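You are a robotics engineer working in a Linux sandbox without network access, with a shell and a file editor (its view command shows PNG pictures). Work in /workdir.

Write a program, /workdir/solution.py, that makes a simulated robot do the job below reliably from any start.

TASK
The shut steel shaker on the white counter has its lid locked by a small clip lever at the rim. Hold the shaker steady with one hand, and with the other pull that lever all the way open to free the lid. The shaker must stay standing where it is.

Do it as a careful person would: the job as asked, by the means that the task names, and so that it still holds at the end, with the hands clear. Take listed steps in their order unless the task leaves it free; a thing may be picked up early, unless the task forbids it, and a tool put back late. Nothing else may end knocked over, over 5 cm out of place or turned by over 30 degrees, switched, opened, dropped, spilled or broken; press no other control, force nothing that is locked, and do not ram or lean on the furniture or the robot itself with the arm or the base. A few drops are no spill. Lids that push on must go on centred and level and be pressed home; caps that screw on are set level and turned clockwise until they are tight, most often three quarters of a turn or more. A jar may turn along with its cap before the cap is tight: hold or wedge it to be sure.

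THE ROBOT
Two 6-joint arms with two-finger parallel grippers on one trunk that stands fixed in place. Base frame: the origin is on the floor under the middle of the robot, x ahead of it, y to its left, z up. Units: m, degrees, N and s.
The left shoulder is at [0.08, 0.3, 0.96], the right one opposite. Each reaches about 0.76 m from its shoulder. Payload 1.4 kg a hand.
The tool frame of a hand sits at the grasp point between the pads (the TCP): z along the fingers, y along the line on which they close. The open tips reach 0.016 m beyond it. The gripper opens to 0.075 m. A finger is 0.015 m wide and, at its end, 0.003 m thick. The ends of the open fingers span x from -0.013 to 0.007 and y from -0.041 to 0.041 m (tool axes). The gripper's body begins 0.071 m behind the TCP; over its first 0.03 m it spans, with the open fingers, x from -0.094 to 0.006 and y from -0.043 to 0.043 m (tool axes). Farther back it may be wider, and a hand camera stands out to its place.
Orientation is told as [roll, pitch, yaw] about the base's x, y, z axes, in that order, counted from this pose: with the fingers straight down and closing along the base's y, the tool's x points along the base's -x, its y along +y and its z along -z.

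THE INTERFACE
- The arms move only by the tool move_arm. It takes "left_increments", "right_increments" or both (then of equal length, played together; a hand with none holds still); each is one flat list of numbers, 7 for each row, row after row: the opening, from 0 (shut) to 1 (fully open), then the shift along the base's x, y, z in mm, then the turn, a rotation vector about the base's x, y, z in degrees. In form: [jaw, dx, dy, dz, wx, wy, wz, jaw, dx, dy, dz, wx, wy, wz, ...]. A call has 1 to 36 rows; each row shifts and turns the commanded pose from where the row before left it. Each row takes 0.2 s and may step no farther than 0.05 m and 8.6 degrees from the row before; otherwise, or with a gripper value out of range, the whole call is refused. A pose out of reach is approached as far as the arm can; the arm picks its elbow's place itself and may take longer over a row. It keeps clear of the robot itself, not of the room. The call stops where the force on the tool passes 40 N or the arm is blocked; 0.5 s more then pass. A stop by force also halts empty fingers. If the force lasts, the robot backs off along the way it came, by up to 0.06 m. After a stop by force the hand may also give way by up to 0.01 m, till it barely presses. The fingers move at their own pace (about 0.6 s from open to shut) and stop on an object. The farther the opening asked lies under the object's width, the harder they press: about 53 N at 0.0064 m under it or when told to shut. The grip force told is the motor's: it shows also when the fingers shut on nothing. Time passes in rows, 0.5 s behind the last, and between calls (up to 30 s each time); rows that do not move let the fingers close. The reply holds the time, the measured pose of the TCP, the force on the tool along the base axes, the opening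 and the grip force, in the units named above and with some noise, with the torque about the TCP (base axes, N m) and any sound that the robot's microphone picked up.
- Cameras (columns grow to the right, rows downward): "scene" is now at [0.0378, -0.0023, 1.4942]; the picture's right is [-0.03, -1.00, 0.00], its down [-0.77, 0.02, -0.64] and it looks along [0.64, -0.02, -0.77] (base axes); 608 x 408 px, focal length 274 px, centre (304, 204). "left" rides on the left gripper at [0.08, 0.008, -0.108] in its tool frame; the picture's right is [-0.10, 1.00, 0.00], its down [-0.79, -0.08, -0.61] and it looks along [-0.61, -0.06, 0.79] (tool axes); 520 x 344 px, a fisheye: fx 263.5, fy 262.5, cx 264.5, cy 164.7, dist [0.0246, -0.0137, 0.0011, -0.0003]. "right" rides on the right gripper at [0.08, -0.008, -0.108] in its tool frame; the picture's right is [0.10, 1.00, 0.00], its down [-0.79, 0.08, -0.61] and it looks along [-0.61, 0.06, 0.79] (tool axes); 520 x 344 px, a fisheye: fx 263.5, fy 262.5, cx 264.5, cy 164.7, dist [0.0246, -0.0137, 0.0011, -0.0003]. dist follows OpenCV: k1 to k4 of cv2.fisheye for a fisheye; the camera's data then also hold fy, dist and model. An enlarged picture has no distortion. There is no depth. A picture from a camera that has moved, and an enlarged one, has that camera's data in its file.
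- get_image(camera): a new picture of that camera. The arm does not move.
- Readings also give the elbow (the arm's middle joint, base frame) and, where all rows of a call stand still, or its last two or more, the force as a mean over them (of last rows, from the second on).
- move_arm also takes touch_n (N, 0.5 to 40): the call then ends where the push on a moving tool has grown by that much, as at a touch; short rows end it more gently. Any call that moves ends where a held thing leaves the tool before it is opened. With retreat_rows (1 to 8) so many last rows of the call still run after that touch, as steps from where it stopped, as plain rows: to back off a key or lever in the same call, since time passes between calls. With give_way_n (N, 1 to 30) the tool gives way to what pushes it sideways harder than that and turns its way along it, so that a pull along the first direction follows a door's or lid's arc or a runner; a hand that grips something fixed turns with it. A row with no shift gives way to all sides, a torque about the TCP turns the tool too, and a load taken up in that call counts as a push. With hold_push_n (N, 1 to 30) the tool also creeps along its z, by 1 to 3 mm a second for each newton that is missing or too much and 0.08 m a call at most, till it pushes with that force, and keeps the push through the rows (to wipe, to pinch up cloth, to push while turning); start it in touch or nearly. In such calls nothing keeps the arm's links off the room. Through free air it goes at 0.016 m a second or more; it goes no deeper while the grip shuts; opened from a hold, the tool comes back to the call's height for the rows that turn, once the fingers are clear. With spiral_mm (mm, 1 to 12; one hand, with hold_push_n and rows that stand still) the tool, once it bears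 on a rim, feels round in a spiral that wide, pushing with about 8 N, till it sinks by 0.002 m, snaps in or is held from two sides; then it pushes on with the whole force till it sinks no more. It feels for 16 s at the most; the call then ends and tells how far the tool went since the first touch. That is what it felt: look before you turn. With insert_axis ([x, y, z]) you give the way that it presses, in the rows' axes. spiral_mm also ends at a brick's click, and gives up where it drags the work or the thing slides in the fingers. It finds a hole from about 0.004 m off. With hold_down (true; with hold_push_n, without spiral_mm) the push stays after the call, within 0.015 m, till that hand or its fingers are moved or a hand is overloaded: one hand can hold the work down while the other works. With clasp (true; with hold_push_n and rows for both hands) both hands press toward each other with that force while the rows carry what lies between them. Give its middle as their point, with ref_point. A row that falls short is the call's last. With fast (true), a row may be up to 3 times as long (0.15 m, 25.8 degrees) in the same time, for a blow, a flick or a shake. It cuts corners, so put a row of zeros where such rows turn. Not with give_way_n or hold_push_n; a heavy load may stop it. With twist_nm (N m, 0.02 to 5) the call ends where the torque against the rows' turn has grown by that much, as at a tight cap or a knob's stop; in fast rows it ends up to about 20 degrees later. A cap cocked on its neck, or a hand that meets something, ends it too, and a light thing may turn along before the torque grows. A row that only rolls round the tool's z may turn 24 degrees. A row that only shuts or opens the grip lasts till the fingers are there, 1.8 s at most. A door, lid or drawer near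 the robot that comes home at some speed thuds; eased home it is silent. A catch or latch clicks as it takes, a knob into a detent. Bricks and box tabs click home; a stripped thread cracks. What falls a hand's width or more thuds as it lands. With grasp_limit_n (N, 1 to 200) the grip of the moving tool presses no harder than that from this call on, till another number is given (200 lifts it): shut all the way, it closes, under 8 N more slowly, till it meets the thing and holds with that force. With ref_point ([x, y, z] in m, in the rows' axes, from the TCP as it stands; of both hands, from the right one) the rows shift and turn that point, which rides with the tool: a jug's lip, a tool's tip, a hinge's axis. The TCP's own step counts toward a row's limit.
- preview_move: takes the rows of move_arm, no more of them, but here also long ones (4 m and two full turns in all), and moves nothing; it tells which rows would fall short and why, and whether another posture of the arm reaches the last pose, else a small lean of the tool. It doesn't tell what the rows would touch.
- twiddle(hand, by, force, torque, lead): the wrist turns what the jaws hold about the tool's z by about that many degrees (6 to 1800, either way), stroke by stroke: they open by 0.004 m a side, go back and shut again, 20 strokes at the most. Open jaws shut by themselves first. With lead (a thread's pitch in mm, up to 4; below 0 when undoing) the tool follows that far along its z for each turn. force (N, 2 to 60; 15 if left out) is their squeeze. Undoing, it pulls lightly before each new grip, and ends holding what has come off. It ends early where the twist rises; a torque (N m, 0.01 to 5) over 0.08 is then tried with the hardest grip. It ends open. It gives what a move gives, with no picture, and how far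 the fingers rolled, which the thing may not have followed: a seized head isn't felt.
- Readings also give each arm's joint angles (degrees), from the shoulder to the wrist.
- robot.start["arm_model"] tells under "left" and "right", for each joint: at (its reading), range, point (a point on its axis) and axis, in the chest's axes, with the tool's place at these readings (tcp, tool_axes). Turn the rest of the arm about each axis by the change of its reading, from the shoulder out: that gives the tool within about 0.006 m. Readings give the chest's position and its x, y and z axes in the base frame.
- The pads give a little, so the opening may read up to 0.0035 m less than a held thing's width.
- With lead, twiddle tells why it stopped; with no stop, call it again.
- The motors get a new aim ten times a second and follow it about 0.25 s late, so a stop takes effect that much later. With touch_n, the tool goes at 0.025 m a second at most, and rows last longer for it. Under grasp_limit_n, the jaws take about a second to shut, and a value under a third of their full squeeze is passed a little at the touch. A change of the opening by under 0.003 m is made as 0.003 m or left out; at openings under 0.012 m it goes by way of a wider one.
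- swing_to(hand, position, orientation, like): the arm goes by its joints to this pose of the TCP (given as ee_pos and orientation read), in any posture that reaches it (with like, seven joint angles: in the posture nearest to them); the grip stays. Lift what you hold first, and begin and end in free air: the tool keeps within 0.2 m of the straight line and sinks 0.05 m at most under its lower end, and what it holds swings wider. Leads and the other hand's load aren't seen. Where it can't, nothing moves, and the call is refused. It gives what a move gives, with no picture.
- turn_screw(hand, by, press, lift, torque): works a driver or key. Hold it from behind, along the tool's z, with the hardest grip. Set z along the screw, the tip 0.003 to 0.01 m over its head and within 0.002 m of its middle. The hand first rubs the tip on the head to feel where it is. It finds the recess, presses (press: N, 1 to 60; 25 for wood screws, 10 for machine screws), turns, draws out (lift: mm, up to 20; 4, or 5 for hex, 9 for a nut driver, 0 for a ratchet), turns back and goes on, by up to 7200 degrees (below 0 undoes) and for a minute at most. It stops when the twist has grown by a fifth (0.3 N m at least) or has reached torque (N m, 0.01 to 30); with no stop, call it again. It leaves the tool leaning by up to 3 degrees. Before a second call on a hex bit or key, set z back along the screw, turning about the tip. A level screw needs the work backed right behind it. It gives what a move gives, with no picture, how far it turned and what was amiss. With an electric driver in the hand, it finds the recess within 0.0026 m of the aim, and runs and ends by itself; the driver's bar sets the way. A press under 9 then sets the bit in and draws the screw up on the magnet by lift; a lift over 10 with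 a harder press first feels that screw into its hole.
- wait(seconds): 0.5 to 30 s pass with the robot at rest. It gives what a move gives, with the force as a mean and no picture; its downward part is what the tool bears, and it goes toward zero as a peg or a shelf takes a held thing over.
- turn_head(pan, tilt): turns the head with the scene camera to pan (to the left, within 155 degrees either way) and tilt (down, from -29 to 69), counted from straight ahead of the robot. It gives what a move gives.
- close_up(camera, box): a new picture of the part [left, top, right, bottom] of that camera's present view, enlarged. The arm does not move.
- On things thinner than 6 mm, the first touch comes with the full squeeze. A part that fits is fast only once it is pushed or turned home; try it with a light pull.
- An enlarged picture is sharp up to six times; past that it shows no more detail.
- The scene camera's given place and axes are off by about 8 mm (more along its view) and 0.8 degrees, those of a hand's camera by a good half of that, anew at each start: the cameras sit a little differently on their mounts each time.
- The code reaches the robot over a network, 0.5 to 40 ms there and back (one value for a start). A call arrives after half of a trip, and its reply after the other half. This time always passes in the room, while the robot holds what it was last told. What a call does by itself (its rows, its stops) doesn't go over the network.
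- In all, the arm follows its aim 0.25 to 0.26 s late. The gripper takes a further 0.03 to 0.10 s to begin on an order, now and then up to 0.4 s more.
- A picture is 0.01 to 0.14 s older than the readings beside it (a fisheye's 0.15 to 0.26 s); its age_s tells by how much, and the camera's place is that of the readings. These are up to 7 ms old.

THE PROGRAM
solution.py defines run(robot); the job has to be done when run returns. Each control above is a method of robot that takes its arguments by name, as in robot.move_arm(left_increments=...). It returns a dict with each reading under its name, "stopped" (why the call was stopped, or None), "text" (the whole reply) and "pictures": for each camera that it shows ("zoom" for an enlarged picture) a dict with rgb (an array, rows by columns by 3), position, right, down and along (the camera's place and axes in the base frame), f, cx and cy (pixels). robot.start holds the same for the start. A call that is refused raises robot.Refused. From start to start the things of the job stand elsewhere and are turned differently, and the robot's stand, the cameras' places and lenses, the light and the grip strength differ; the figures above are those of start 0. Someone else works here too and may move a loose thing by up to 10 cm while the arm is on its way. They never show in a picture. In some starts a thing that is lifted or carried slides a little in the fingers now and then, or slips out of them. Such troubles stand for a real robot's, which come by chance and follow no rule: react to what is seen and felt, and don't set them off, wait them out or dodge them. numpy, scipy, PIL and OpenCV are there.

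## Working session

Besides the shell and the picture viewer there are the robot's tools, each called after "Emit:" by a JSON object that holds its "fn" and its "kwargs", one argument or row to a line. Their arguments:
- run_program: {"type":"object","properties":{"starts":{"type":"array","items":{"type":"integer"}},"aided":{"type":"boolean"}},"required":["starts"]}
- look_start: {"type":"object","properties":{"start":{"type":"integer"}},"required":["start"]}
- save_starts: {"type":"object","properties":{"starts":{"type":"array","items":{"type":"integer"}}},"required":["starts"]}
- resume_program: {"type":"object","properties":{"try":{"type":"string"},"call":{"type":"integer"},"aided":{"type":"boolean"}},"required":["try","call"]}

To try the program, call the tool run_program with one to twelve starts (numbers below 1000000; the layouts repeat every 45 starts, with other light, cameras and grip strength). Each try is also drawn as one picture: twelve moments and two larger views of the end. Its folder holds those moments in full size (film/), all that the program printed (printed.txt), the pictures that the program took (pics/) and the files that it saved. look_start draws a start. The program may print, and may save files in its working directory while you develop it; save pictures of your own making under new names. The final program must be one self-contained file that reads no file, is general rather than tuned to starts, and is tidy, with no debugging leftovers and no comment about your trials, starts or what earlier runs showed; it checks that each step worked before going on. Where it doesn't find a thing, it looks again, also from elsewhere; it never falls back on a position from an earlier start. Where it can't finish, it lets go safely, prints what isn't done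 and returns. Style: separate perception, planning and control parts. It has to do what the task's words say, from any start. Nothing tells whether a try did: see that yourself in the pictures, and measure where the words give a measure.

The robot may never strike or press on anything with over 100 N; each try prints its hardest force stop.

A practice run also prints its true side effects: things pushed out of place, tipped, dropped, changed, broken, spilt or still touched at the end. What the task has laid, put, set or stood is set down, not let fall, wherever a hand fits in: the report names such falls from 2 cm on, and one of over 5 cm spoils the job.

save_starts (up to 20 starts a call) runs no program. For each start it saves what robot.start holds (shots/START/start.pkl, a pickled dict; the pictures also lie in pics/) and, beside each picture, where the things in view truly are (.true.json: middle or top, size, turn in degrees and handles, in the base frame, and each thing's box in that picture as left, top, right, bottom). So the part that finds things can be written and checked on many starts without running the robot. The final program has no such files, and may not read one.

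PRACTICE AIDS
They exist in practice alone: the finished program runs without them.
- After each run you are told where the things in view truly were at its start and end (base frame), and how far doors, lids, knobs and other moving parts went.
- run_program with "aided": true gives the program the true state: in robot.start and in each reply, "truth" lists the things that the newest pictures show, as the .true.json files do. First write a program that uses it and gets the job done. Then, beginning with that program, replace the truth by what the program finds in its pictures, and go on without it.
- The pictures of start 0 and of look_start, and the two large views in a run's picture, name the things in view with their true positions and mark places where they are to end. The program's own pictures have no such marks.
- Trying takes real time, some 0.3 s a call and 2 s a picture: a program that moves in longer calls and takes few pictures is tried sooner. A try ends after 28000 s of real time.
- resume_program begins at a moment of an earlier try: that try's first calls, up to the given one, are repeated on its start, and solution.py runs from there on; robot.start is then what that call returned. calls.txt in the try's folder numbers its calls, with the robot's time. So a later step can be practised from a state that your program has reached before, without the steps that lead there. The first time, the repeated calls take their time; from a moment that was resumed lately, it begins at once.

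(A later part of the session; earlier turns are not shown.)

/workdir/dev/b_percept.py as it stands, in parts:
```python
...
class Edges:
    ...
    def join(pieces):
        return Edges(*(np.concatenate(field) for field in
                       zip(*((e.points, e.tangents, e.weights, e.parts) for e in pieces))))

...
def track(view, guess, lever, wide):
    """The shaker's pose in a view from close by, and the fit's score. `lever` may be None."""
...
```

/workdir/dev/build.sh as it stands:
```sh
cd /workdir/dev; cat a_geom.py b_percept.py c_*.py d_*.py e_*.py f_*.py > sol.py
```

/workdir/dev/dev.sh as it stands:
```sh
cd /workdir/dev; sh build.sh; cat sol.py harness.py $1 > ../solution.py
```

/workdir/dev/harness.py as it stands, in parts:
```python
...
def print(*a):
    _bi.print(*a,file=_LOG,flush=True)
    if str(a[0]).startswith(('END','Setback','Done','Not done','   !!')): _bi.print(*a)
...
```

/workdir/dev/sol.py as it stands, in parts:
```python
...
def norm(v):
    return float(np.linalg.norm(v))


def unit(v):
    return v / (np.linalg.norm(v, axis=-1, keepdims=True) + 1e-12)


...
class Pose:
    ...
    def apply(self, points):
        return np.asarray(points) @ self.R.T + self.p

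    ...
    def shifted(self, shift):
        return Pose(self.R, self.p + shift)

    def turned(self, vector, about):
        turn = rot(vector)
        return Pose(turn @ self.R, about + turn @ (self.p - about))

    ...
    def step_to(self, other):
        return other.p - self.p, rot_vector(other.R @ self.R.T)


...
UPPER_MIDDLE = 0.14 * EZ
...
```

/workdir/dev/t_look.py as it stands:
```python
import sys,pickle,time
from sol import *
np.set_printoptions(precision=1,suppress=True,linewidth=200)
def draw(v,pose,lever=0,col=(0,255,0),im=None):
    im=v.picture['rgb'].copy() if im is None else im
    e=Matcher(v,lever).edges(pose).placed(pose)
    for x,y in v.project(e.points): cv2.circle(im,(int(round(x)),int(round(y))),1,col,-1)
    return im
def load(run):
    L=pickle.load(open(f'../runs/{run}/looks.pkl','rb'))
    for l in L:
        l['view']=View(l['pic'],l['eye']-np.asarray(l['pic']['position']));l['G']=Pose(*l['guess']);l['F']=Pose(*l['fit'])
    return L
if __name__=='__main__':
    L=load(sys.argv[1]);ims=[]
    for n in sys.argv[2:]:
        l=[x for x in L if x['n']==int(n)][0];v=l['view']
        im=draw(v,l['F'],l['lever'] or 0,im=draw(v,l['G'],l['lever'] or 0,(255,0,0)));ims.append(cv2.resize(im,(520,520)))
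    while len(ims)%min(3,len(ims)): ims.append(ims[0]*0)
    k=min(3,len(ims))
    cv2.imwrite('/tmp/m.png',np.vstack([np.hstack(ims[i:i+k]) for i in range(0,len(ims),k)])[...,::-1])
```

Emit:
{"fn": "run_program", "kwargs": {
  "starts": [8,1,4,25,28,31,15,21,24,29,41,43],
  "aided": true
}}

```text
start 8: the program ran to its end; ended at 22 s after 12 calls; force stops 0; side effects: none; picture: runs/039_start8/film.png
truly, at the start (base frame, m): front steel shaker middle [0.674, -0.095, 0.982], turned 172.0 degrees; front steel shaker clip middle [0.646, -0.04, 1.05], turned to 0.0 degrees (shut 0.0, open 50.0)
truly, at the end (base frame, m): front steel shaker middle [0.674, -0.095, 0.982], turned 172.0 degrees; front steel shaker clip middle [0.646, -0.04, 1.05], turned to 0.0 degrees (shut 0.0, open 50.0); front steel shaker lid middle [0.675, -0.089, 1.058], turned to -0.0 degrees (shut 0.0, open 105.0)
truly, parts that move: front steel shaker clip turns from 0 (shut) to 50 (open) degrees: 0 at the start, 0 to 0 on the way, 0 at the end; front steel shaker lid turns from 0 (shut) to 105 (open) degrees: -0 at the start, -0 to -0 on the way, -0 at the end
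END left True 0.25 [-16.4  -7.2  54.3] [-2.6 -9.6 -0.3]
END right True 0.25 [ 8.1  9.7 -6.8] [-2.  -0.9 -0. ]
END left False 0.29 [-1.6  1.2  6.2] [ 0.2  0.4 -0. ]
END right False 0.30 [-0.1 -0.2  1. ] [-0.1 -0.1 -0.1]
END clock 20.4 max tilt 0 min elbow 69.7 min score 0.25  T:d=[0 0 0] yaw+0 tilt0 lev=0.0

start 1: the program ran to its end; ended at 21 s after 12 calls; force stops 0; side effects: none; picture: runs/039_start1/film.png
truly, at the start (base frame, m): front steel shaker middle [0.485, 0.101, 0.982], turned 163.0 degrees; front steel shaker clip middle [0.466, 0.159, 1.05], turned to 0.0 degrees (shut 0.0, open 50.0); front steel shaker lid middle [0.487, 0.106, 1.058], turned to -0.0 degrees (shut 0.0, open 105.0)
truly, at the end (base frame, m): front steel shaker middle [0.485, 0.101, 0.982], turned 163.0 degrees; front steel shaker clip middle [0.466, 0.159, 1.05], turned to 0.0 degrees (shut 0.0, open 50.0); front steel shaker lid middle [0.487, 0.106, 1.058], turned to -0.0 degrees (shut 0.0, open 105.0)
truly, parts that move: front steel shaker clip turns from 0 (shut) to 50 (open) degrees: 0 at the start, 0 to 0 on the way, 0 at the end; front steel shaker lid turns from 0 (shut) to 105 (open) degrees: -0 at the start, -0 to -0 on the way, -0 at the end
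END left True 0.28 [-0.1 -0.4 -4.9] [ 1.1 -1.8 -0.4]
END right True 0.25 [  7.1   2.  -13.2] [-3.2  0.7  0.7]
END left False 0.29 [-0.6 -1.3 -0.6] [ 0.9  0.2 -0.1]
END right False 0.28 [ 0.4 -2.   0.9] [-0.   0.1  0.5]
END clock 19.6 max tilt 0 min elbow 69.7 min score 0.25  T:d=[0 0 0] yaw+0 tilt0 lev=0.0

start 4: the program ran to its end; ended at 20 s after 12 calls; force stops 0; side effects: none; picture: runs/039_start4/film.png
truly, at the start (base frame, m): front steel shaker middle [0.631, -0.039, 0.982], turned -110.0 degrees; front steel shaker clip middle [0.572, -0.054, 1.05], turned to 0.0 degrees (shut 0.0, open 50.0)
truly, at the end (base frame, m): front steel shaker middle [0.631, -0.039, 0.982], turned -110.0 degrees; front steel shaker clip middle [0.572, -0.054, 1.05], turned to 0.0 degrees (shut 0.0, open 50.0); front steel shaker lid middle [0.626, -0.037, 1.058], turned to -0.0 degrees (shut 0.0, open 105.0)
truly, parts that move: front steel shaker clip turns from 0 (shut) to 50 (open) degrees: 0 at the start, 0 to 0 on the way, 0 at the end; front steel shaker lid turns from 0 (shut) to 105 (open) degrees: -0 at the start, -0 to -0 on the way, -0 at the end
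END left True 0.24 [-6.9  3.6  8.5] [-1.3  0.1  2.3]
END right True 0.25 [-6.  13.8  2. ] [2.6 0.  0.1]
END left False 0.27 [ 1.   3.3 -1.6] [0.3 0.2 0. ]
END right False 0.25 [ 0.  -0.2 -0.5] [-0.   0.4  0.3]
END clock 18.8 max tilt 0 min elbow 54.8 min score 0.24  T:d=[0 0 0] yaw+0 tilt0 lev=0.0

start 25: the program ran to its end; ended at 21 s after 12 calls; force stops 0; side effects: none; picture: runs/039_start25/film.png
truly, at the start (base frame, m): front steel shaker middle [0.636, -0.124, 0.982], turned -145.0 degrees; front steel shaker clip middle [0.578, -0.103, 1.05], turned to 0.0 degrees (shut 0.0, open 50.0)
truly, at the end (base frame, m): front steel shaker middle [0.636, -0.124, 0.982], turned -145.0 degrees; front steel shaker clip middle [0.578, -0.103, 1.05], turned to 0.0 degrees (shut 0.0, open 50.0); front steel shaker lid middle [0.633, -0.119, 1.058], turned to -0.0 degrees (shut 0.0, open 105.0)
truly, parts that move: front steel shaker clip turns from 0 (shut) to 50 (open) degrees: 0 at the start, 0 to 0 on the way, 0 at the end; front steel shaker lid turns from 0 (shut) to 105 (open) degrees: -0 at the start, -0 to -0 on the way, -0 at the end
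END left True 0.23 [-7.5  1.6 13.5] [-3.  -2.   1.2]
END right True 0.26 [-3.7  6.4 -6.2] [-0.6  1.  -1.4]
END left False 0.27 [-0.6  0.8  0.2] [ 0.2  0.7 -0.3]
END right False 0.26 [-0.3  3.9  0.5] [-0.1  0.1  0.7]
END clock 19.4 max tilt 0 min elbow 37.6 min score 0.23  T:d=[0 0 0] yaw+0 tilt0 lev=0.0

start 28: the program ran to its end; ended at 21 s after 12 calls; force stops 0; side effects: none; picture: runs/039_start28/film.png
truly, at the start (base frame, m): front steel shaker middle [0.536, 0.196, 0.982], turned -106.0 degrees; front steel shaker clip middle [0.478, 0.177, 1.05], turned to 0.0 degrees (shut 0.0, open 50.0); front steel shaker lid middle [0.531, 0.198, 1.058], turned to -0.0 degrees (shut 0.0, open 105.0)
truly, at the end (base frame, m): front steel shaker middle [0.536, 0.196, 0.982], turned -106.0 degrees; front steel shaker clip middle [0.478, 0.177, 1.05], turned to 0.0 degrees (shut 0.0, open 50.0); front steel shaker lid middle [0.531, 0.198, 1.058], turned to -0.0 degrees (shut 0.0, open 105.0)
truly, parts that move: front steel shaker clip turns from 0 (shut) to 50 (open) degrees: 0 at the start, 0 to 0 on the way, 0 at the end; front steel shaker lid turns from 0 (shut) to 105 (open) degrees: -0 at the start, -0 to -0 on the way, -0 at the end
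END left True 0.27 [ 0.5  7.7 -3.8] [ 2.8 -4.2 -0.3]
END right True 0.28 [ 3.9 16.   8.3] [1.4 0.  1.2]
END left False 0.31 [-0.7 -0.2 -0.9] [ 0.3  0.3 -0.1]
END right False 0.28 [ 2.5 -2.6  0.3] [-0.   0.1 -0.1]
END clock 19.8 max tilt 0 min elbow 62.7 min score 0.27  T:d=[0 0 0] yaw+0 tilt0 lev=0.0

start 31: the program ran to its end; ended at 20 s after 12 calls; force stops 0; side effects: none; picture: runs/039_start31/film.png
truly, at the start (base frame, m): front steel shaker middle [0.518, 0.004, 0.982], turned -132.0 degrees; front steel shaker clip middle [0.457, 0.012, 1.05], turned to 0.0 degrees (shut 0.0, open 50.0); front steel shaker lid middle [0.514, 0.008, 1.058], turned to -0.0 degrees (shut 0.0, open 105.0)
truly, at the end (base frame, m): front steel shaker middle [0.518, 0.004, 0.982], turned -132.0 degrees; front steel shaker clip middle [0.457, 0.012, 1.05], turned to 0.0 degrees (shut 0.0, open 50.0); front steel shaker lid middle [0.514, 0.008, 1.058], turned to -0.0 degrees (shut 0.0, open 105.0)
truly, parts that move: front steel shaker clip turns from 0 (shut) to 50 (open) degrees: 0 at the start, 0 to 0 on the way, 0 at the end; front steel shaker lid turns from 0 (shut) to 105 (open) degrees: -0 at the start, -0 to -0 on the way, -0 at the end
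END left True 0.25 [-11.9  19.4  -0.9] [-0.1  0.5  2. ]
END right True 0.21 [-21.4  18.2   1.4] [-0.5 -8.4  2.3]
END left False 0.30 [-0.8  1.1  2.3] [-0.3 -0.8  0.3]
END right False 0.21 [-0.7  1.8  4. ] [ 0.2 -0.2  0.6]
END clock 19.2 max tilt 0 min elbow 39.0 min score 0.21  T:d=[0 0 0] yaw+0 tilt0 lev=0.0

start 15: the program ran to its end; ended at 20 s after 12 calls; force stops 0; side effects: none; picture: runs/039_start15/film.png
truly, at the start (base frame, m): front steel shaker middle [0.604, -0.039, 0.982], turned -53.0 degrees; front steel shaker clip middle [0.585, -0.097, 1.05], turned to 0.0 degrees (shut 0.0, open 50.0); front steel shaker lid middle [0.6, -0.042, 1.058], turned to -0.0 degrees (shut 0.0, open 105.0)
truly, at the end (base frame, m): front steel shaker middle [0.604, -0.039, 0.982], turned -53.0 degrees; front steel shaker clip middle [0.585, -0.097, 1.05], turned to 0.0 degrees (shut 0.0, open 50.0); front steel shaker lid middle [0.6, -0.042, 1.058], turned to -0.0 degrees (shut 0.0, open 105.0)
truly, parts that move: front steel shaker clip turns from 0 (shut) to 50 (open) degrees: 0 at the start, 0 to 0 on the way, 0 at the end; front steel shaker lid turns from 0 (shut) to 105 (open) degrees: -0 at the start, -0 to -0 on the way, -0 at the end
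END left True 0.33 [  6.  -11.7  22.7] [-3.6 -1.7  0.3]
END right True 0.26 [ 7.9 -2.2  4.4] [1.8 1.2 0.1]
END left False 0.36 [ 0.6 -0.9  0.8] [-0.1 -0.   0. ]
END right False 0.26 [-0.7 -0.3  0.2] [-0.3 -0.1  0.4]
END clock 19.3 max tilt 0 min elbow 61.9 min score 0.26  T:d=[0 0 0] yaw+0 tilt0 lev=0.0

start 21: the program ran to its end; ended at 21 s after 12 calls; force stops 0; side effects: none; picture: runs/039_start21/film.png
truly, at the start (base frame, m): front steel shaker middle [0.564, -0.025, 0.982], turned -56.0 degrees; front steel shaker clip middle [0.542, -0.082, 1.05], turned to 0.0 degrees (shut 0.0, open 50.0); front steel shaker lid middle [0.559, -0.028, 1.058], turned to -0.0 degrees (shut 0.0, open 105.0)
truly, at the end (base frame, m): front steel shaker middle [0.564, -0.025, 0.982], turned -56.0 degrees; front steel shaker clip middle [0.542, -0.082, 1.05], turned to 0.0 degrees (shut 0.0, open 50.0); front steel shaker lid middle [0.559, -0.028, 1.058], turned to -0.0 degrees (shut 0.0, open 105.0)
truly, parts that move: front steel shaker clip turns from 0 (shut) to 50 (open) degrees: 0 at the start, 0 to 0 on the way, 0 at the end; front steel shaker lid turns from 0 (shut) to 105 (open) degrees: -0 at the start, -0 to -0 on the way, -0 at the end
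END left True 0.28 [  8.4 -13.1  -5.2] [-1.6  1.4 -1.8]
END right True 0.28 [-2.8 -4.  15.8] [ 2.  -1.3  0.5]
END left False 0.33 [ 1.8  2.8 -0.2] [-0.   0.   0.2]
END right False 0.28 [ 0.6 -3.2 -0.1] [-0.1 -0.1 -0. ]
END clock 19.3 max tilt 0 min elbow 69.4 min score 0.28  T:d=[0 0 0] yaw+0 tilt0 lev=0.0

start 24: the program ran to its end; ended at 20 s after 12 calls; force stops 0; side effects: none; picture: runs/039_start24/film.png
truly, at the start (base frame, m): front steel shaker middle [0.502, -0.175, 0.982], turned 162.0 degrees; front steel shaker clip middle [0.485, -0.116, 1.05], turned to 0.0 degrees (shut 0.0, open 50.0); front steel shaker lid middle [0.504, -0.17, 1.058], turned to -0.0 degrees (shut 0.0, open 105.0)
truly, at the end (base frame, m): front steel shaker middle [0.502, -0.175, 0.982], turned 162.0 degrees; front steel shaker clip middle [0.485, -0.116, 1.05], turned to 0.0 degrees (shut 0.0, open 50.0); front steel shaker lid middle [0.504, -0.17, 1.058], turned to -0.0 degrees (shut 0.0, open 105.0)
truly, parts that move: front steel shaker clip turns from 0 (shut) to 50 (open) degrees: 0 at the start, 0 to 0 on the way, 0 at the end; front steel shaker lid turns from 0 (shut) to 105 (open) degrees: -0 at the start, -0 to -0 on the way, -0 at the end
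END left True 0.30 [-14.3 -10.6  10.4] [-0.9 -1.1  1. ]
END right True 0.23 [ -7.7  -6.5 -17. ] [ 0.2  3.  -2.6]
END left False 0.30 [0.3 1.6 1.4] [-0.  0.  0.]
END right False 0.27 [-0.6 -1.   0.1] [-0.2 -0.   0.3]
END clock 18.9 max tilt 0 min elbow 69.0 min score 0.23  T:d=[0 0 0] yaw+0 tilt0 lev=0.0

start 29: the program ran to its end; ended at 22 s after 12 calls; force stops 0; side effects: none; picture: runs/039_start29/film.png
truly, at the start (base frame, m): front steel shaker middle [0.651, 0.098, 0.982], turned -177.0 degrees; front steel shaker clip middle [0.613, 0.147, 1.05], turned to 0.0 degrees (shut 0.0, open 50.0); front steel shaker lid middle [0.651, 0.104, 1.058], turned to -0.0 degrees (shut 0.0, open 105.0)
truly, at the end (base frame, m): front steel shaker middle [0.651, 0.098, 0.982], turned -177.0 degrees; front steel shaker clip middle [0.613, 0.147, 1.05], turned to 0.0 degrees (shut 0.0, open 50.0); front steel shaker lid middle [0.651, 0.104, 1.058], turned to -0.0 degrees (shut 0.0, open 105.0)
truly, parts that move: front steel shaker clip turns from 0 (shut) to 50 (open) degrees: 0 at the start, 0 to 0 on the way, 0 at the end; front steel shaker lid turns from 0 (shut) to 105 (open) degrees: -0 at the start, -0 to -0 on the way, -0 at the end
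END left True 0.24 [ 1.8  2.9 -6.1] [-1.2  1.1  2.2]
END right True 0.26 [  0.    6.5 -22.7] [-0.6  3.2  1.2]
END left False 0.27 [-0.1 -2.2  0.2] [ 0.4  0.3 -0.3]
END right False 0.29 [ 1.6 -2.   1.2] [-0.1  0.2 -0.5]
END clock 20.4 max tilt 0 min elbow 70.0 min score 0.24  T:d=[0 0 0] yaw+0 tilt0 lev=0.0

start 41: the program ran to its end; ended at 21 s after 12 calls; force stops 0; side effects: none; picture: runs/039_start41/film.png
truly, at the start (base frame, m): front steel shaker middle [0.615, 0.042, 0.982], turned -55.0 degrees; front steel shaker clip middle [0.594, -0.015, 1.05], turned to 0.0 degrees (shut 0.0, open 50.0); front steel shaker lid middle [0.61, 0.039, 1.058], turned to -0.0 degrees (shut 0.0, open 105.0)
truly, at the end (base frame, m): front steel shaker middle [0.615, 0.042, 0.982], turned -55.0 degrees; front steel shaker clip middle [0.594, -0.015, 1.05], turned to 0.0 degrees (shut 0.0, open 50.0); front steel shaker lid middle [0.61, 0.039, 1.058], turned to -0.0 degrees (shut 0.0, open 105.0)
truly, parts that move: front steel shaker clip turns from 0 (shut) to 50 (open) degrees: 0 at the start, 0 to 0 on the way, 0 at the end; front steel shaker lid turns from 0 (shut) to 105 (open) degrees: -0 at the start, -0 to -0 on the way, -0 at the end
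END left True 0.31 [10.9  1.3 12.6] [ 2.3 -2.2  1. ]
END right True 0.30 [13.6 10.2 -0.7] [ 0.4  1.  -0.5]
END left False 0.38 [-0.4  0.8 -0.4] [-0.1 -0.  -0.1]
END right False 0.31 [ 0.3 -0.6  0.4] [-0.2  0.2 -0.2]
END clock 20.3 max tilt 0 min elbow 69.8 min score 0.30  T:d=[0 0 0] yaw+0 tilt0 lev=0.0

start 43: the program ran to its end; ended at 22 s after 12 calls; force stops 0; side effects: none; picture: runs/039_start43/film.png
truly, at the start (base frame, m): front steel shaker middle [0.614, -0.045, 0.982], turned 169.0 degrees; front steel shaker clip middle [0.59, 0.011, 1.05], turned to 0.0 degrees (shut 0.0, open 50.0); front steel shaker lid middle [0.615, -0.04, 1.058], turned to -0.0 degrees (shut 0.0, open 105.0)
truly, at the end (base frame, m): front steel shaker middle [0.614, -0.045, 0.982], turned 169.0 degrees; front steel shaker clip middle [0.59, 0.011, 1.05], turned to 0.0 degrees (shut 0.0, open 50.0); front steel shaker lid middle [0.615, -0.04, 1.058], turned to -0.0 degrees (shut 0.0, open 105.0)
truly, parts that move: front steel shaker clip turns from 0 (shut) to 50 (open) degrees: 0 at the start, 0 to 0 on the way, 0 at the end; front steel shaker lid turns from 0 (shut) to 105 (open) degrees: -0 at the start, -0 to -0 on the way, -0 at the end
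END left True 0.27 [-3.6 -9.6 12.1] [-1.5  0.3  0.6]
END right True 0.26 [0.  1.4 5.9] [ 1.  -0.4 -0.7]
END left False 0.30 [-0.4  0.7  0.8] [ 0.  -0.   0.1]
END right False 0.26 [-0.2 -0.1  0.3] [-0.1  0.2  0.4]
END clock 20.3 max tilt 0 min elbow 69.5 min score 0.26  T:d=[0 0 0] yaw+0 tilt0 lev=0.0
```

```bash
cd /workdir/dev; cat > t_stress.py <<'E'
import sys,glob,time
from t_look import *
cv2.setNumThreads(1)
part=int(sys.argv[1]);rng=np.random.default_rng(part)
for d in sorted(glob.glob('../runs/039_*'))[part::2]:
    for l in load(d[8:]):
        if not l['wide']: continue
        v,F=l['view'],l['F'];out=[]
        for k in range(3):
            wrist=v.eye-0.1*unit(F.apply(UPPER_MIDDLE)-v.eye)
            G=F.turned(12*unit(rng.normal(size=3)),wrist).shifted(0.012*unit(rng.normal(size=3)))
            t=time.time();P,s=track(v,G,0.0,True);t=time.time()-t
            e=1e3*norm(P.apply(UPPER_MIDDLE)-F.apply(UPPER_MIDDLE));r=norm(F.step_to(P)[1])
            out.append(f"{1e3*norm(G.apply(UPPER_MIDDLE)-F.apply(UPPER_MIDDLE)):.0f}->{e:.0f}mm/{r:.0f}deg {s:.2f}"+(' BAD' if e>6 or r>3 else ''))
        print(d[12:],l['side'],'%.2f'%l['score'],' | '.join(out),'%.1fs'%t,flush=True)
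E
OMP_NUM_THREADS=1 python t_stress.py 0 > /tmp/s0.txt & OMP_NUM_THREADS=1 python t_stress.py 1 > /tmp/s1.txt; wait; cat /tmp/s0.txt /tmp/s1.txt
```

```text
start1 left 0.28 80->0mm/0deg 0.28 | 88->0mm/0deg 0.28 | 85->0mm/0deg 0.28 2.7s
start1 right 0.25 69->0mm/0deg 0.25 | 35->0mm/0deg 0.25 | 45->0mm/0deg 0.25 4.0s
start21 left 0.28 38->0mm/0deg 0.28 | 52->0mm/0deg 0.28 | 56->0mm/0deg 0.28 3.7s
start21 right 0.28 87->41mm/1deg 0.14 BAD | 83->0mm/0deg 0.28 | 57->0mm/0deg 0.28 3.0s
start25 left 0.23 62->0mm/0deg 0.23 | 89->1mm/0deg 0.23 | 36->0mm/0deg 0.23 3.4s
start25 right 0.26 57->0mm/0deg 0.26 | 74->0mm/0deg 0.26 | 52->0mm/0deg 0.26 3.7s
start29 left 0.24 66->0mm/0deg 0.24 | 76->0mm/0deg 0.24 | 90->44mm/2deg 0.13 BAD 3.1s
start29 right 0.26 73->0mm/0deg 0.26 | 62->0mm/0deg 0.26 | 50->0mm/0deg 0.26 3.6s
start4 left 0.24 72->0mm/0deg 0.24 | 79->0mm/0deg 0.24 | 75->0mm/0deg 0.24 3.4s
start4 right 0.25 82->120mm/14deg 0.21 BAD | 47->0mm/0deg 0.25 | 91->1mm/15deg 0.19 BAD 3.1s
start43 left 0.27 60->0mm/0deg 0.27 | 26->0mm/0deg 0.27 | 80->0mm/0deg 0.27 3.0s
start43 right 0.26 84->0mm/0deg 0.26 | 60->0mm/0deg 0.26 | 67->0mm/0deg 0.26 3.6s
start15 left 0.33 80->0mm/0deg 0.33 | 50->0mm/0deg 0.33 | 58->0mm/0deg 0.33 2.8s
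start15 right 0.26 64->0mm/0deg 0.26 | 49->0mm/0deg 0.26 | 86->0mm/0deg 0.26 3.1s
start24 left 0.30 41->0mm/0deg 0.30 | 22->0mm/0deg 0.30 | 72->0mm/0deg 0.30 3.5s
start24 right 0.23 64->0mm/1deg 0.23 | 75->0mm/0deg 0.23 | 62->0mm/0deg 0.23 3.3s
start28 left 0.27 13->0mm/0deg 0.27 | 67->0mm/0deg 0.27 | 64->0mm/0deg 0.27 3.4s
start28 right 0.28 12->0mm/0deg 0.28 | 94->1mm/1deg 0.29 | 85->1mm/1deg 0.29 3.2s
start31 left 0.25 36->0mm/0deg 0.25 | 90->103mm/10deg 0.15 BAD | 60->0mm/0deg 0.25 3.3s
start31 right 0.21 72->0mm/0deg 0.21 | 84->0mm/0deg 0.21 | 83->1mm/1deg 0.21 3.5s
start41 left 0.31 47->0mm/0deg 0.32 | 67->0mm/0deg 0.32 | 69->0mm/0deg 0.31 3.5s
start41 right 0.30 87->0mm/0deg 0.30 | 68->0mm/0deg 0.30 | 77->0mm/0deg 0.30 3.0s
start8 left 0.25 80->0mm/0deg 0.25 | 84->0mm/0deg 0.25 | 28->0mm/0deg 0.25 3.5s
start8 right 0.25 79->0mm/0deg 0.25 | 89->0mm/0deg 0.25 | 59->0mm/0deg 0.25 3.6s
```

```bash
cd /workdir/dev; sh dev.sh
```

```text
(no output)
```

Emit:
{"fn": "run_program", "kwargs": {
  "starts": [8,31,46,49,70,73,50,56,59,77,48,60],
  "aided": true
}}

```text
start 8: the program ran to its end; ended at 185 s after 106 calls; force stops 1, the hardest at 40 N; side effects: none; picture: runs/040_start8/film.png
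truly, at the start (base frame, m): front steel shaker middle [0.674, -0.095, 0.982], turned 172.0 degrees; front steel shaker clip middle [0.646, -0.04, 1.05], turned to 0.0 degrees (shut 0.0, open 50.0)
truly, at the end (base frame, m): front steel shaker middle [0.682, -0.091, 0.982], turned 172.0 degrees; front steel shaker clip middle [0.652, -0.031, 1.049], turned to 12.8 degrees (shut 0.0, open 50.0); front steel shaker lid middle [0.683, -0.085, 1.058], turned to -0.0 degrees (shut 0.0, open 105.0)
truly, parts that move: front steel shaker clip turns from 0 (shut) to 50 (open) degrees: 0 at the start, 0 to 13.4 on the way, 12.8 at the end; front steel shaker lid turns from 0 (shut) to 105 (open) degrees: -0 at the start, -0 to -0 on the way, -0 at the end
Setback: the left hand does not see the shaker where it was
Setback: the left hand does not see the shaker where it was
   !! ['stopped in row 3 (left hand): the force on the tool passed its limit at 40 N (the readings are from after the stop); the commanded pose is now the measured one']
Setback: stopped in row 3 (left hand): the force on the tool passed its limit at 40 N (the readings are from after the stop); the commanded pose is now the measured one
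   !! ['left hand out of reach, approached as far as the arm can: row 20 (row 20: joint 4 at its end (1 is at the shoulder); short by 0.019 m and 3.0 degrees)']
Setback: the left hand did not arrive
   !! ['left hand out of reach, approached as far as the arm can: row 2 (row 2: joint 4 at its end (1 is at the shoulder); short by 0.03 m and 4.0 degrees)']
Setback: the left hand did not arrive
   !! ['left hand out of reach, approached as far as the arm can: row 1 (row 1: joint 4 at its end (1 is at the shoulder); short by 0.021 m and 3.0 degrees)']
Setback: the left hand did not arrive
Not done: the lever was not seen fully open with the hands clear.
END clock 185.2 max tilt 0 min elbow 28.3 min score 0.15  T:d=[8 4 0] yaw+0 tilt0 lev=12.8

start 31: the program ran to its end; ended at 116 s after 72 calls; force stops 0; side effects: none; picture: runs/040_start31/film.png
truly, at the start (base frame, m): front steel shaker middle [0.518, 0.004, 0.982], turned -132.0 degrees; front steel shaker clip middle [0.457, 0.012, 1.05], turned to 0.0 degrees (shut 0.0, open 50.0); front steel shaker lid middle [0.514, 0.008, 1.058], turned to -0.0 degrees (shut 0.0, open 105.0)
truly, at the end (base frame, m): front steel shaker middle [0.517, 0.006, 0.982], turned -131.0 degrees; front steel shaker clip middle [0.438, 0.013, 1.039], turned to 50.0 degrees (shut 0.0, open 50.0); front steel shaker lid middle [0.512, 0.009, 1.058], turned to -0.0 degrees (shut 0.0, open 105.0)
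truly, parts that move: front steel shaker clip turns from 0 (shut) to 50 (open) degrees: 0 at the start, 0 to 50 on the way, 50 at the end; front steel shaker lid turns from 0 (shut) to 105 (open) degrees: -0 at the start, -0 to -0 on the way, -0 at the end
Done: the lever is open, the shaker stands and the hands are clear.
END clock 115.0 max tilt 0 min elbow 38.2 min score 0.19  T:d=[-1  2  0] yaw+1 tilt0 lev=50.0

start 46: the program ran to its end; ended at 115 s after 69 calls; force stops 0; side effects: none; picture: runs/040_start46/film.png
truly, at the start (base frame, m): front steel shaker middle [0.485, 0.101, 0.982], turned 163.0 degrees; front steel shaker clip middle [0.466, 0.159, 1.05], turned to 0.0 degrees (shut 0.0, open 50.0); front steel shaker lid middle [0.487, 0.106, 1.058], turned to -0.0 degrees (shut 0.0, open 105.0)
truly, at the end (base frame, m): front steel shaker middle [0.491, 0.103, 0.982], turned 165.0 degrees; front steel shaker clip middle [0.464, 0.177, 1.039], turned to 50.0 degrees (shut 0.0, open 50.0); front steel shaker lid middle [0.493, 0.109, 1.058], turned to -0.0 degrees (shut 0.0, open 105.0)
truly, parts that move: front steel shaker clip turns from 0 (shut) to 50 (open) degrees: 0 at the start, 0 to 50 on the way, 50 at the end; front steel shaker lid turns from 0 (shut) to 105 (open) degrees: -0 at the start, -0 to -0 on the way, -0 at the end
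Done: the lever is open, the shaker stands and the hands are clear.
END clock 113.5 max tilt 0 min elbow 68.9 min score 0.23  T:d=[6 2 0] yaw+2 tilt0 lev=50.0

start 49: the program ran to its end; ended at 117 s after 72 calls; force stops 0; side effects: none; picture: runs/040_start49/film.png
truly, at the start (base frame, m): front steel shaker middle [0.631, -0.039, 0.982], turned -110.0 degrees; front steel shaker clip middle [0.572, -0.054, 1.05], turned to 0.0 degrees (shut 0.0, open 50.0)
truly, at the end (base frame, m): front steel shaker middle [0.631, -0.042, 0.982], turned -110.0 degrees; front steel shaker clip middle [0.554, -0.063, 1.039], turned to 50.0 degrees (shut 0.0, open 50.0); front steel shaker lid middle [0.625, -0.04, 1.058], turned to -0.0 degrees (shut 0.0, open 105.0)
truly, parts that move: front steel shaker clip turns from 0 (shut) to 50 (open) degrees: 0 at the start, 0 to 50 on the way, 50 at the end; front steel shaker lid turns from 0 (shut) to 105 (open) degrees: -0 at the start, -0 to -0 on the way, -0 at the end
Done: the lever is open, the shaker stands and the hands are clear.
END clock 115.8 max tilt 0 min elbow 34.9 min score 0.23  T:d=[ 0 -3  0] yaw+0 tilt0 lev=50.0

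start 70: the program ran to its end; ended at 122 s after 78 calls; force stops 0; side effects: none; picture: runs/040_start70/film.png
truly, at the start (base frame, m): front steel shaker middle [0.636, -0.124, 0.982], turned -145.0 degrees; front steel shaker clip middle [0.578, -0.103, 1.05], turned to 0.0 degrees (shut 0.0, open 50.0)
truly, at the end (base frame, m): front steel shaker middle [0.637, -0.122, 0.982], turned -144.0 degrees; front steel shaker clip middle [0.562, -0.096, 1.039], turned to 49.6 degrees (shut 0.0, open 50.0); front steel shaker lid middle [0.633, -0.117, 1.058], turned to -0.0 degrees (shut 0.0, open 105.0)
truly, parts that move: front steel shaker clip turns from 0 (shut) to 50 (open) degrees: 0 at the start, 0 to 50 on the way, 49.6 at the end; front steel shaker lid turns from 0 (shut) to 105 (open) degrees: -0 at the start, -0 to -0 on the way, -0 at the end
Done: the lever is open, the shaker stands and the hands are clear.
END clock 121.0 max tilt 0 min elbow 41.3 min score 0.20  T:d=[1 2 0] yaw+1 tilt0 lev=49.6

start 73: the program ran to its end; ended at 121 s after 77 calls; force stops 0; side effects: none; picture: runs/040_start73/film.png
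truly, at the start (base frame, m): front steel shaker middle [0.536, 0.196, 0.982], turned -106.0 degrees; front steel shaker clip middle [0.478, 0.177, 1.05], turned to 0.0 degrees (shut 0.0, open 50.0); front steel shaker lid middle [0.531, 0.198, 1.058], turned to -0.0 degrees (shut 0.0, open 105.0)
truly, at the end (base frame, m): front steel shaker middle [0.537, 0.193, 0.982], turned -106.0 degrees; front steel shaker clip middle [0.462, 0.166, 1.039], turned to 50.0 degrees (shut 0.0, open 50.0); front steel shaker lid middle [0.531, 0.194, 1.058], turned to -0.0 degrees (shut 0.0, open 105.0)
truly, parts that move: front steel shaker clip turns from 0 (shut) to 50 (open) degrees: 0 at the start, 0 to 50 on the way, 50 at the end; front steel shaker lid turns from 0 (shut) to 105 (open) degrees: -0 at the start, -0 to -0 on the way, -0 at the end
Done: the lever is open, the shaker stands and the hands are clear.
END clock 120.0 max tilt 0 min elbow 51.0 min score 0.24  T:d=[ 1 -3  0] yaw+0 tilt0 lev=50.0

start 50: the program ran to its end; ended at 118 s after 73 calls; force stops 0; side effects: none; picture: runs/040_start50/film.png
truly, at the start (base frame, m): front steel shaker middle [0.472, -0.12, 0.982], turned 178.0 degrees; front steel shaker clip middle [0.439, -0.068, 1.05], turned to 0.0 degrees (shut 0.0, open 50.0); front steel shaker lid middle [0.472, -0.114, 1.058], turned to -0.0 degrees (shut 0.0, open 105.0)
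truly, at the end (base frame, m): front steel shaker middle [0.47, -0.108, 0.982], turned 180.0 degrees; front steel shaker clip middle [0.424, -0.043, 1.039], turned to 50.0 degrees (shut 0.0, open 50.0); front steel shaker lid middle [0.47, -0.102, 1.058], turned to -0.0 degrees (shut 0.0, open 105.0)
truly, parts that move: front steel shaker clip turns from 0 (shut) to 50 (open) degrees: 0 at the start, 0 to 50 on the way, 50 at the end; front steel shaker lid turns from 0 (shut) to 105 (open) degrees: -0 at the start, -0 to -0 on the way, -0 at the end
Done: the lever is open, the shaker stands and the hands are clear.
END clock 117.1 max tilt 1 min elbow 68.5 min score 0.24  T:d=[-2 12  0] yaw+2 tilt0 lev=50.0

start 56: the program ran to its end; ended at 116 s after 73 calls; force stops 0; side effects: none; picture: runs/040_start56/film.png
truly, at the start (base frame, m): front steel shaker middle [0.5, 0.205, 0.982], turned -68.0 degrees; front steel shaker clip middle [0.466, 0.154, 1.05], turned to 0.0 degrees (shut 0.0, open 50.0); front steel shaker lid middle [0.495, 0.203, 1.058], turned to -0.0 degrees (shut 0.0, open 105.0)
truly, at the end (base frame, m): front steel shaker middle [0.502, 0.201, 0.982], turned -73.0 degrees; front steel shaker clip middle [0.453, 0.138, 1.039], turned to 49.8 degrees (shut 0.0, open 50.0); front steel shaker lid middle [0.496, 0.199, 1.058], turned to -0.0 degrees (shut 0.0, open 105.0)
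truly, parts that move: front steel shaker clip turns from 0 (shut) to 50 (open) degrees: 0 at the start, 0 to 50 on the way, 49.8 at the end; front steel shaker lid turns from 0 (shut) to 105 (open) degrees: -0 at the start, -0 to -0 on the way, -0 at the end
Done: the lever is open, the shaker stands and the hands are clear.
END clock 115.3 max tilt 1 min elbow 61.3 min score 0.26  T:d=[ 2 -4  0] yaw-5 tilt0 lev=49.8

start 59: the program ran to its end; ended at 149 s after 95 calls; force stops 0; side effects: none; picture: runs/040_start59/film.png
truly, at the start (base frame, m): front steel shaker middle [0.48, -0.145, 0.982], turned -100.0 degrees; front steel shaker clip middle [0.424, -0.171, 1.05], turned to 0.0 degrees (shut 0.0, open 50.0); front steel shaker lid middle [0.474, -0.144, 1.058], turned to -0.0 degrees (shut 0.0, open 105.0)
truly, at the end (base frame, m): front steel shaker middle [0.49, -0.145, 0.982], turned -103.0 degrees; front steel shaker clip middle [0.417, -0.176, 1.039], turned to 50.0 degrees (shut 0.0, open 50.0); front steel shaker lid middle [0.485, -0.144, 1.058], turned to -0.0 degrees (shut 0.0, open 105.0)
truly, parts that move: front steel shaker clip turns from 0 (shut) to 50 (open) degrees: 0 at the start, 0 to 50 on the way, 50 at the end; front steel shaker lid turns from 0 (shut) to 105 (open) degrees: -0 at the start, -0 to -0 on the way, -0 at the end
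Done: the lever is open, the shaker stands and the hands are clear.
END clock 147.8 max tilt 0 min elbow 68.9 min score 0.24  T:d=[10  0  0] yaw-3 tilt0 lev=50.0

start 77: the program ran to its end; ended at 112 s after 67 calls; force stops 0; side effects: none; picture: runs/040_start77/film.png
truly, at the start (base frame, m): front steel shaker middle [0.514, -0.111, 0.982], turned -122.0 degrees; front steel shaker clip middle [0.452, -0.114, 1.05], turned to 0.0 degrees (shut 0.0, open 50.0); front steel shaker lid middle [0.509, -0.108, 1.058], turned to -0.0 degrees (shut 0.0, open 105.0)
truly, at the end (base frame, m): front steel shaker middle [0.513, -0.115, 0.982], turned -123.0 degrees; front steel shaker clip middle [0.433, -0.118, 1.039], turned to 50.0 degrees (shut 0.0, open 50.0); front steel shaker lid middle [0.508, -0.112, 1.058], turned to -0.0 degrees (shut 0.0, open 105.0)
truly, parts that move: front steel shaker clip turns from 0 (shut) to 50 (open) degrees: 0 at the start, 0 to 50 on the way, 50 at the end; front steel shaker lid turns from 0 (shut) to 105 (open) degrees: -0 at the start, -0 to -0 on the way, -0 at the end
Done: the lever is open, the shaker stands and the hands are clear.
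END clock 111.1 max tilt 0 min elbow 62.5 min score 0.22  T:d=[-1 -4  0] yaw-1 tilt0 lev=50.0

start 48: the program ran to its end; ended at 140 s after 86 calls; force stops 0; side effects: none; picture: runs/040_start48/film.png
truly, at the start (base frame, m): front steel shaker middle [0.537, -0.25, 0.982], turned -152.0 degrees; front steel shaker clip middle [0.482, -0.222, 1.05], turned to 0.0 degrees (shut 0.0, open 50.0); front steel shaker lid middle [0.534, -0.245, 1.058], turned to -0.0 degrees (shut 0.0, open 105.0)
truly, at the end (base frame, m): front steel shaker middle [0.536, -0.248, 0.982], turned -149.0 degrees; front steel shaker clip middle [0.464, -0.216, 1.039], turned to 50.0 degrees (shut 0.0, open 50.0); front steel shaker lid middle [0.533, -0.243, 1.058], turned to -0.0 degrees (shut 0.0, open 105.0)
truly, parts that move: front steel shaker clip turns from 0 (shut) to 50 (open) degrees: 0 at the start, 0 to 50 on the way, 50 at the end; front steel shaker lid turns from 0 (shut) to 105 (open) degrees: -0 at the start, -0 to -0 on the way, -0 at the end
Done: the lever is open, the shaker stands and the hands are clear.
END clock 138.5 max tilt 0 min elbow 39.5 min score 0.22  T:d=[-1  2  0] yaw+3 tilt0 lev=50.0

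start 60: the program ran to its end; ended at 118 s after 74 calls; force stops 0; side effects: none; picture: runs/040_start60/film.png
truly, at the start (base frame, m): front steel shaker middle [0.604, -0.039, 0.982], turned -53.0 degrees; front steel shaker clip middle [0.585, -0.097, 1.05], turned to 0.0 degrees (shut 0.0, open 50.0); front steel shaker lid middle [0.6, -0.042, 1.058], turned to -0.0 degrees (shut 0.0, open 105.0)
truly, at the end (base frame, m): front steel shaker middle [0.61, -0.039, 0.982], turned -54.0 degrees; front steel shaker clip middle [0.585, -0.115, 1.039], turned to 50.0 degrees (shut 0.0, open 50.0); front steel shaker lid middle [0.605, -0.043, 1.058], turned to -0.0 degrees (shut 0.0, open 105.0)
truly, parts that move: front steel shaker clip turns from 0 (shut) to 50 (open) degrees: 0 at the start, 0 to 50 on the way, 50 at the end; front steel shaker lid turns from 0 (shut) to 105 (open) degrees: -0 at the start, -0 to -0 on the way, -0 at the end
Done: the lever is open, the shaker stands and the hands are clear.
END clock 116.3 max tilt 0 min elbow 35.4 min score 0.25  T:d=[6 0 0] yaw-1 tilt0 lev=50.0
```

```bash
cd /workdir/runs; cut -c1-190 040_start8/log.txt
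```

```text
calib left True [-0.8  1.4 -5.8]
calib right True [ 4.   0.1 -5.9]
  6 survey [674.6 -96.3 900. ] 121 (0.5,)  T:d=[0 0 0] yaw+0 tilt0 lev=0.0
plan: puller left hold at 85 from 85 dip 25
  8 look lW 0.25 mv [ 2.  17.8 54.1] [-7.   7.1 -0.5] | tip [169.5 -18.8 151. ] dip 17 yaw -0.6 roll -6.9 o 0.035 | T:d=[0 0 0] yaw+0 tilt0 lev=0.0
  9 look rW 0.25 mv [  4.3 -11.5  -6.7] [ 0.2  2.2 -0.1] | wallgap 111.7 lidgap 68.7 r_u 131 dip 25 F [ 0.4 -0.8  1.9] | T:d=[0 0 0] yaw+0 tilt0 lev=0.0
plan: puller left hold at 85 from 85 dip 25
 11 look l  0.28 mv [ 1.5 -0.   6.5] [ 0.2 -0.3  0.1] | tip [169.1  -2.5 164. ] dip 10 yaw 0.0 roll -0.2 o 0.035 | T:d=[0 0 0] yaw+0 tilt0 lev=0.0
 12 look r  0.30 mv [0.1 0.1 1. ] [-0.   0.1 -0.1] | wallgap 102.3 lidgap 56.1 r_u 121 dip 25 F [-3.4 -0.3 -1. ] | T:d=[0 0 0] yaw+0 tilt0 lev=0.0
plan: puller left hold at 85 from 85 dip 25
 14 look r  0.28 mv [0.7 0.2 0.6] [ 0.2 -0.1 -0. ] | wallgap 47.7 lidgap 33.9 r_u 67 dip 25 F [-5.  -2.  -0.8] | T:d=[0 0 0] yaw+0 tilt0 lev=0.0
 16 look r  0.27 mv [0.2 0.1 0.2] [-0.2 -0.   0. ] | wallgap 18.1 lidgap 21.3 r_u 37 dip 25 F [-4.7 -1.9 -1.3] | T:d=[0 0 0] yaw+0 tilt0 lev=0.0
 18 look r  0.27 mv [0.5 0.2 0.8] [-0.   0.1  0.1] | wallgap 3.0 lidgap 4.0 r_u 22 dip 25 F [-6.2 -1.5 -1.8] | T:d=[0 1 0] yaw+0 tilt0 lev=0.0
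 20 look r  0.25 mv [ 0.6  0.1 -3.3] [0.4 0.1 0.2] | wallgap 3.2 lidgap -0.5 r_u 22 dip 25 F [-0.6 -1.4  6.7] | T:d=[0 1 0] yaw+0 tilt0 lev=0.0
 21 narrow 0.0725 F [-3.6 -2.3  6.3] grasp 3.1
 24 look l  0.24 mv [-3.7 -1.3 -4. ] [ 1.  -0.3  0.7] | tip [121.8  -0.3 172.9] dip 10 yaw -0.6 roll 0.8 o 0.035 | T:d=[1 1 0] yaw+0 tilt0 lev=0.0
 26 look l  0.25 mv [ 0.1  0.2 -1.5] [0.3 0.5 0.1] | tip [ 93.1   0.8 172.6] dip 11 yaw -0.1 roll 0.6 o 0.035 | T:d=[1 1 0] yaw+0 tilt0 lev=0.0
 28 look l  0.28 mv [ 2.5  2.1 -1.1] [-0.2  0.6 -0.4] | tip [ 74.    0.  162.5] dip 11 yaw 0.1 roll -0.2 o 0.035 | T:d=[1 1 0] yaw+0 tilt0 lev=0.0
 33 look l  0.27 mv [ 1.2 -0.3  2.1] [-0.1  0.1 -0. ] | tip [ 58.4   0.2 156.9] dip 10 yaw -0.1 roll -0.2 o 0.035 | T:d=[2 1 0] yaw+0 tilt0 lev=0.0
 35 look l  0.28 mv [ 0.2 -2.  -0.8] [0.1 0.1 0.1] | tip [ 59.7   1.9 163.6] dip 10 yaw 0.0 roll 0.2 o 0.035 | T:d=[2 1 0] yaw+0 tilt0 lev=0.0
 36 jaws l (0.0, 200) -> 0.0155 F [ 6.9 -2.   0.3] T:d=[1 2 0] yaw+1 tilt0 lev=0.0
 37 narrow 0.069 F [-4.2 -1.1  4.1] grasp 3.1
 39 look l? 0.27 mv [5.3 2.8 0.5] [-0.1 -0.4  0.3] | tip [ 62.5  -0.5 162.8] dip 0 yaw -0.1 roll -0.3 o 0.015 | T:d=[3 2 0] yaw+1 tilt0 lev=3.6
 40 narrow 0.0653 F [-5.5 -0.9  5.1] grasp 2.0
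 42 look l? 0.26 mv [ 4.2  4.4 -0.4] [ 0.  -0.  -1.3] | tip [ 68.5  -0.6 161.1] dip -10 yaw -0.0 roll -0.4 o 0.015 | T:d=[4 2 0] yaw-1 tilt0 lev=13.4
 43 jaws l (0.035,) -> 0.035 F [-1.2  0.5  2.1] T:d=[4 2 0] yaw-1 tilt0 lev=12.7
 45 look r? 0.26 mv [-1.4 -3.9 -0.1] [ 0.1 -0.1 -1.3] | wallgap 3.6 lidgap -0.6 r_u 27 dip 25 F [-3.6 -1.5  5.9] | T:d=[4 2 0] yaw-1 tilt0 lev=12.7
    lever read 12.5
 46 look l  0.28 mv [ 3.8 -2.6  4. ] [-0.3  0.2  0.1] | tip [ 98.5   2.4 151.5] dip -10 yaw 0.6 roll -1.1 o 0.035 | T:d=[4 2 0] yaw-1 tilt0 lev=12.7
Setback: the left hand does not see the shaker where it was
 50 jaws l (0.035,) -> 0.035 F [-5.6  2.9 -3.4] T:d=[5 2 0] yaw-1 tilt0 lev=12.7
 52 jaws r (0.075,) -> 0.075 F [-2.1 -1.8  5.2] T:d=[5 2 0] yaw-1 tilt0 lev=12.7
 57 survey [679.3 -95.2 900. ] 120 (13.0,)  T:d=[5 2 0] yaw-1 tilt0 lev=12.7
plan: puller left hold at 85 from 85 dip 25
 59 look lW 0.24 mv [-11.7   8.5  67.2] [-8.1  7.1 -1.1] | tip [172.4  -7.  146.5] dip 32 yaw -2.8 roll -8.0 o 0.035 | T:d=[5 2 0] yaw-1 tilt0 lev=12.7
 60 look rW 0.28 mv [  6.  -10.   -7.3] [0.3 2.  0.7] | wallgap 111.3 lidgap 81.1 r_u 120 dip 35 F [-0.5 -0.3  2. ] | T:d=[5 2 0] yaw-1 tilt0 lev=12.7
plan: puller left hold at 85 from 85 dip 25
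Setback: the left hand does not see the shaker where it was
 65 survey [679.3 -95.2 900. ] 120 (13.0,)  T:d=[5 2 0] yaw-1 tilt0 lev=12.7
plan: puller left hold at 85 from 85 dip 25
 67 look lW 0.26 mv [-1.4 14.6 52.6] [-6.9  6.7 -0.8] | tip [167.8 -14.1 157.8] dip 22 yaw -0.7 roll -6.5 o 0.035 | T:d=[5 2 0] yaw-1 tilt0 lev=12.7
 68 look rW 0.26 mv [ 6.8 -9.2 -8. ] [0.3 1.8 0.9] | wallgap 104.5 lidgap 87.2 r_u 102 dip 45 F [-5.2 -0.3 -3. ] | T:d=[5 2 0] yaw-1 tilt0 lev=12.7
plan: puller left hold at 85 from 85 dip 25
 70 look l  0.27 mv [-2.  -2.2  4. ] [-0.  -0.5 -0.1] | tip [165.7   0.9 175.3] dip 20 yaw -0.5 roll -1.2 o 0.035 | T:d=[5 2 0] yaw-1 tilt0 lev=12.7
 71 look r  0.26 mv [-1.1  0.6  0.6] [ 0.1  0.2 -0.4] | wallgap 94.5 lidgap 82.4 r_u 93 dip 44 F [ 1.2 -0.2  2. ] | T:d=[5 2 0] yaw-1 tilt0 lev=12.7
plan: puller left hold at 85 from 85 dip 25
 74 look r  0.28 mv [-1.2 -1.8  2.8] [ 0.   0.1 -0.8] | wallgap 50.0 lidgap 32.5 r_u 69 dip 25 F [4.2 0.9 0.2] | T:d=[5 2 0] yaw-1 tilt0 lev=12.7
 77 look r  0.28 mv [ 0.7  0.2 -0. ] [-0.2  0.   0.2] | wallgap 16.9 lidgap 18.5 r_u 36 dip 25 F [0.5 0.4 1.2] | T:d=[5 2 0] yaw-1 tilt0 lev=12.7
 80 look r  0.27 mv [0.8 0.3 0.4] [-0.   0.   0.1] | wallgap 2.8 lidgap 5.3 r_u 22 dip 25 F [-4.9 -1.3  1. ] | T:d=[5 2 0] yaw-1 tilt0 lev=12.7
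 82 look r  0.26 mv [-1.4  0.2 -3. ] [ 0.4  0.  -0.1] | wallgap 3.0 lidgap -0.4 r_u 22 dip 25 F [-2.6 -0.8  7. ] | T:d=[5 2 0] yaw-1 tilt0 lev=12.7
 83 narrow 0.0725 F [-3.1 -0.3  6.3] grasp 3.4
 84 look r? 0.24 mv [ 0.  -1.2 -0.4] [ 0.2  0.1 -0.6] | wallgap 3.2 lidgap -0.2 r_u 23 dip 25 F [-3.1 -0.3  6.3] | T:d=[5 2 0] yaw-1 tilt0 lev=12.7
    lever read 12.5
 86 look l  0.25 mv [-3.  -1.8  0.5] [0.6 0.6 0.5] | tip [120.2   2.2 177.7] dip 21 yaw -0.3 roll 0.6 o 0.035 | T:d=[6 2 0] yaw-1 tilt0 lev=12.7
 88 look l  0.27 mv [ 4.   5.1 -4. ] [0.3 0.2 0.1] | tip [ 89.8  -4.  167.6] dip 16 yaw -0.2 roll 0.0 o 0.035 | T:d=[6 2 0] yaw-1 tilt0 lev=12.7
 90 look l  0.29 mv [-2.5 -1.  -0.7] [ 0.1 -0.2  0. ] | tip [ 79.    1.5 159. ] dip 20 yaw 0.3 roll 0.1 o 0.035 | T:d=[6 2 0] yaw-1 tilt0 lev=12.7
 92 look l  0.27 mv [-5.  -4.  11.2] [-0.5  1.5  0.2] | tip [ 65.6   4.2 142.9] dip 22 yaw -0.5 roll -0.8 o 0.035 | T:d=[6 2 0] yaw-1 tilt0 lev=12.8
 94 look l  0.29 mv [-4.1 -3.5  1.4] [ 0.1 -0.3  0.1] | tip [ 64.3   3.4 152. ] dip 20 yaw -0.0 roll 0.1 o 0.035 | T:d=[6 2 0] yaw-1 tilt0 lev=12.8
   !! ['stopped in row 3 (left hand): the force on the tool passed its limit at 40 N (the readings are from after the stop); the commanded pose is now the measured one']
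      STOP l rows 2+1 off [ 1.9 -2.7 42.1] |42| turn 4.9 dq [  0.2   2.1 -10.2   3.1   0.4   0.3] q [ 23.6  55.5  32.5  22.4  55.5 -14.5] F [12.7 -4.5  1.7]
Setback: stopped in row 3 (left hand): the force on the tool passed its limit at 40 N (the readings are from after the stop); the commanded pose is now the measured one
 96 jaws l (0.035,) -> 0.035 F [ 6.2 -2.   0. ] T:d=[9 4 0] yaw-1 tilt0 lev=12.8
101 jaws r (0.075,) -> 0.075 F [-1.6 -0.1 -0.5] T:d=[8 4 0] yaw+0 tilt0 lev=12.8
   !! ['left hand out of reach, approached as far as the arm can: row 20 (row 20: joint 4 at its end (1 is at the shoulder); short by 0.019 m and 3.0 degrees)']
       l rows 23+1 off [-94.3  30.5 -71.7] |122| turn 19.9 dq [ -4.9 -15.6  29.9   2.6   3.9   3.9] q [-2.3 14.5 39.5 79.1 87.5 -1.4] F [ 6.1 -0.5  3.2]
Setback: the left hand did not arrive
   !! ['left hand out of reach, approached as far as the arm can: row 2 (row 2: joint 4 at its end (1 is at the shoulder); short by 0.03 m and 4.0 degrees)']
       l rows 9+1 off [-113.7   33.7  -92.7] |151| turn 25.0 dq [ -5.2 -19.7  38.6   3.2   4.6   4.4] q [-1.9 18.6 30.8 78.5 86.9 -2. ] F [-1.9  0.4 -8.9]
Setback: the left hand did not arrive
   !! ['left hand out of reach, approached as far as the arm can: row 1 (row 1: joint 4 at its end (1 is at the shoulder); short by 0.021 m and 3.0 degrees)']
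       l rows 11+1 off [-122.8   34.7 -100.5] |162| turn 27.4 dq [ -5.3 -21.   41.    4.4   5.    4.8] q [-1.9 20.  28.4 77.2 86.4 -2.4] F [-0.8 -0.6 -8. ]
Setback: the left hand did not arrive
Not done: the lever was not seen fully open with the hands clear.
END clock 185.2 max tilt 0 min elbow 28.3 min score 0.15  T:d=[8 4 0] yaw+0 tilt0 lev=12.8
```

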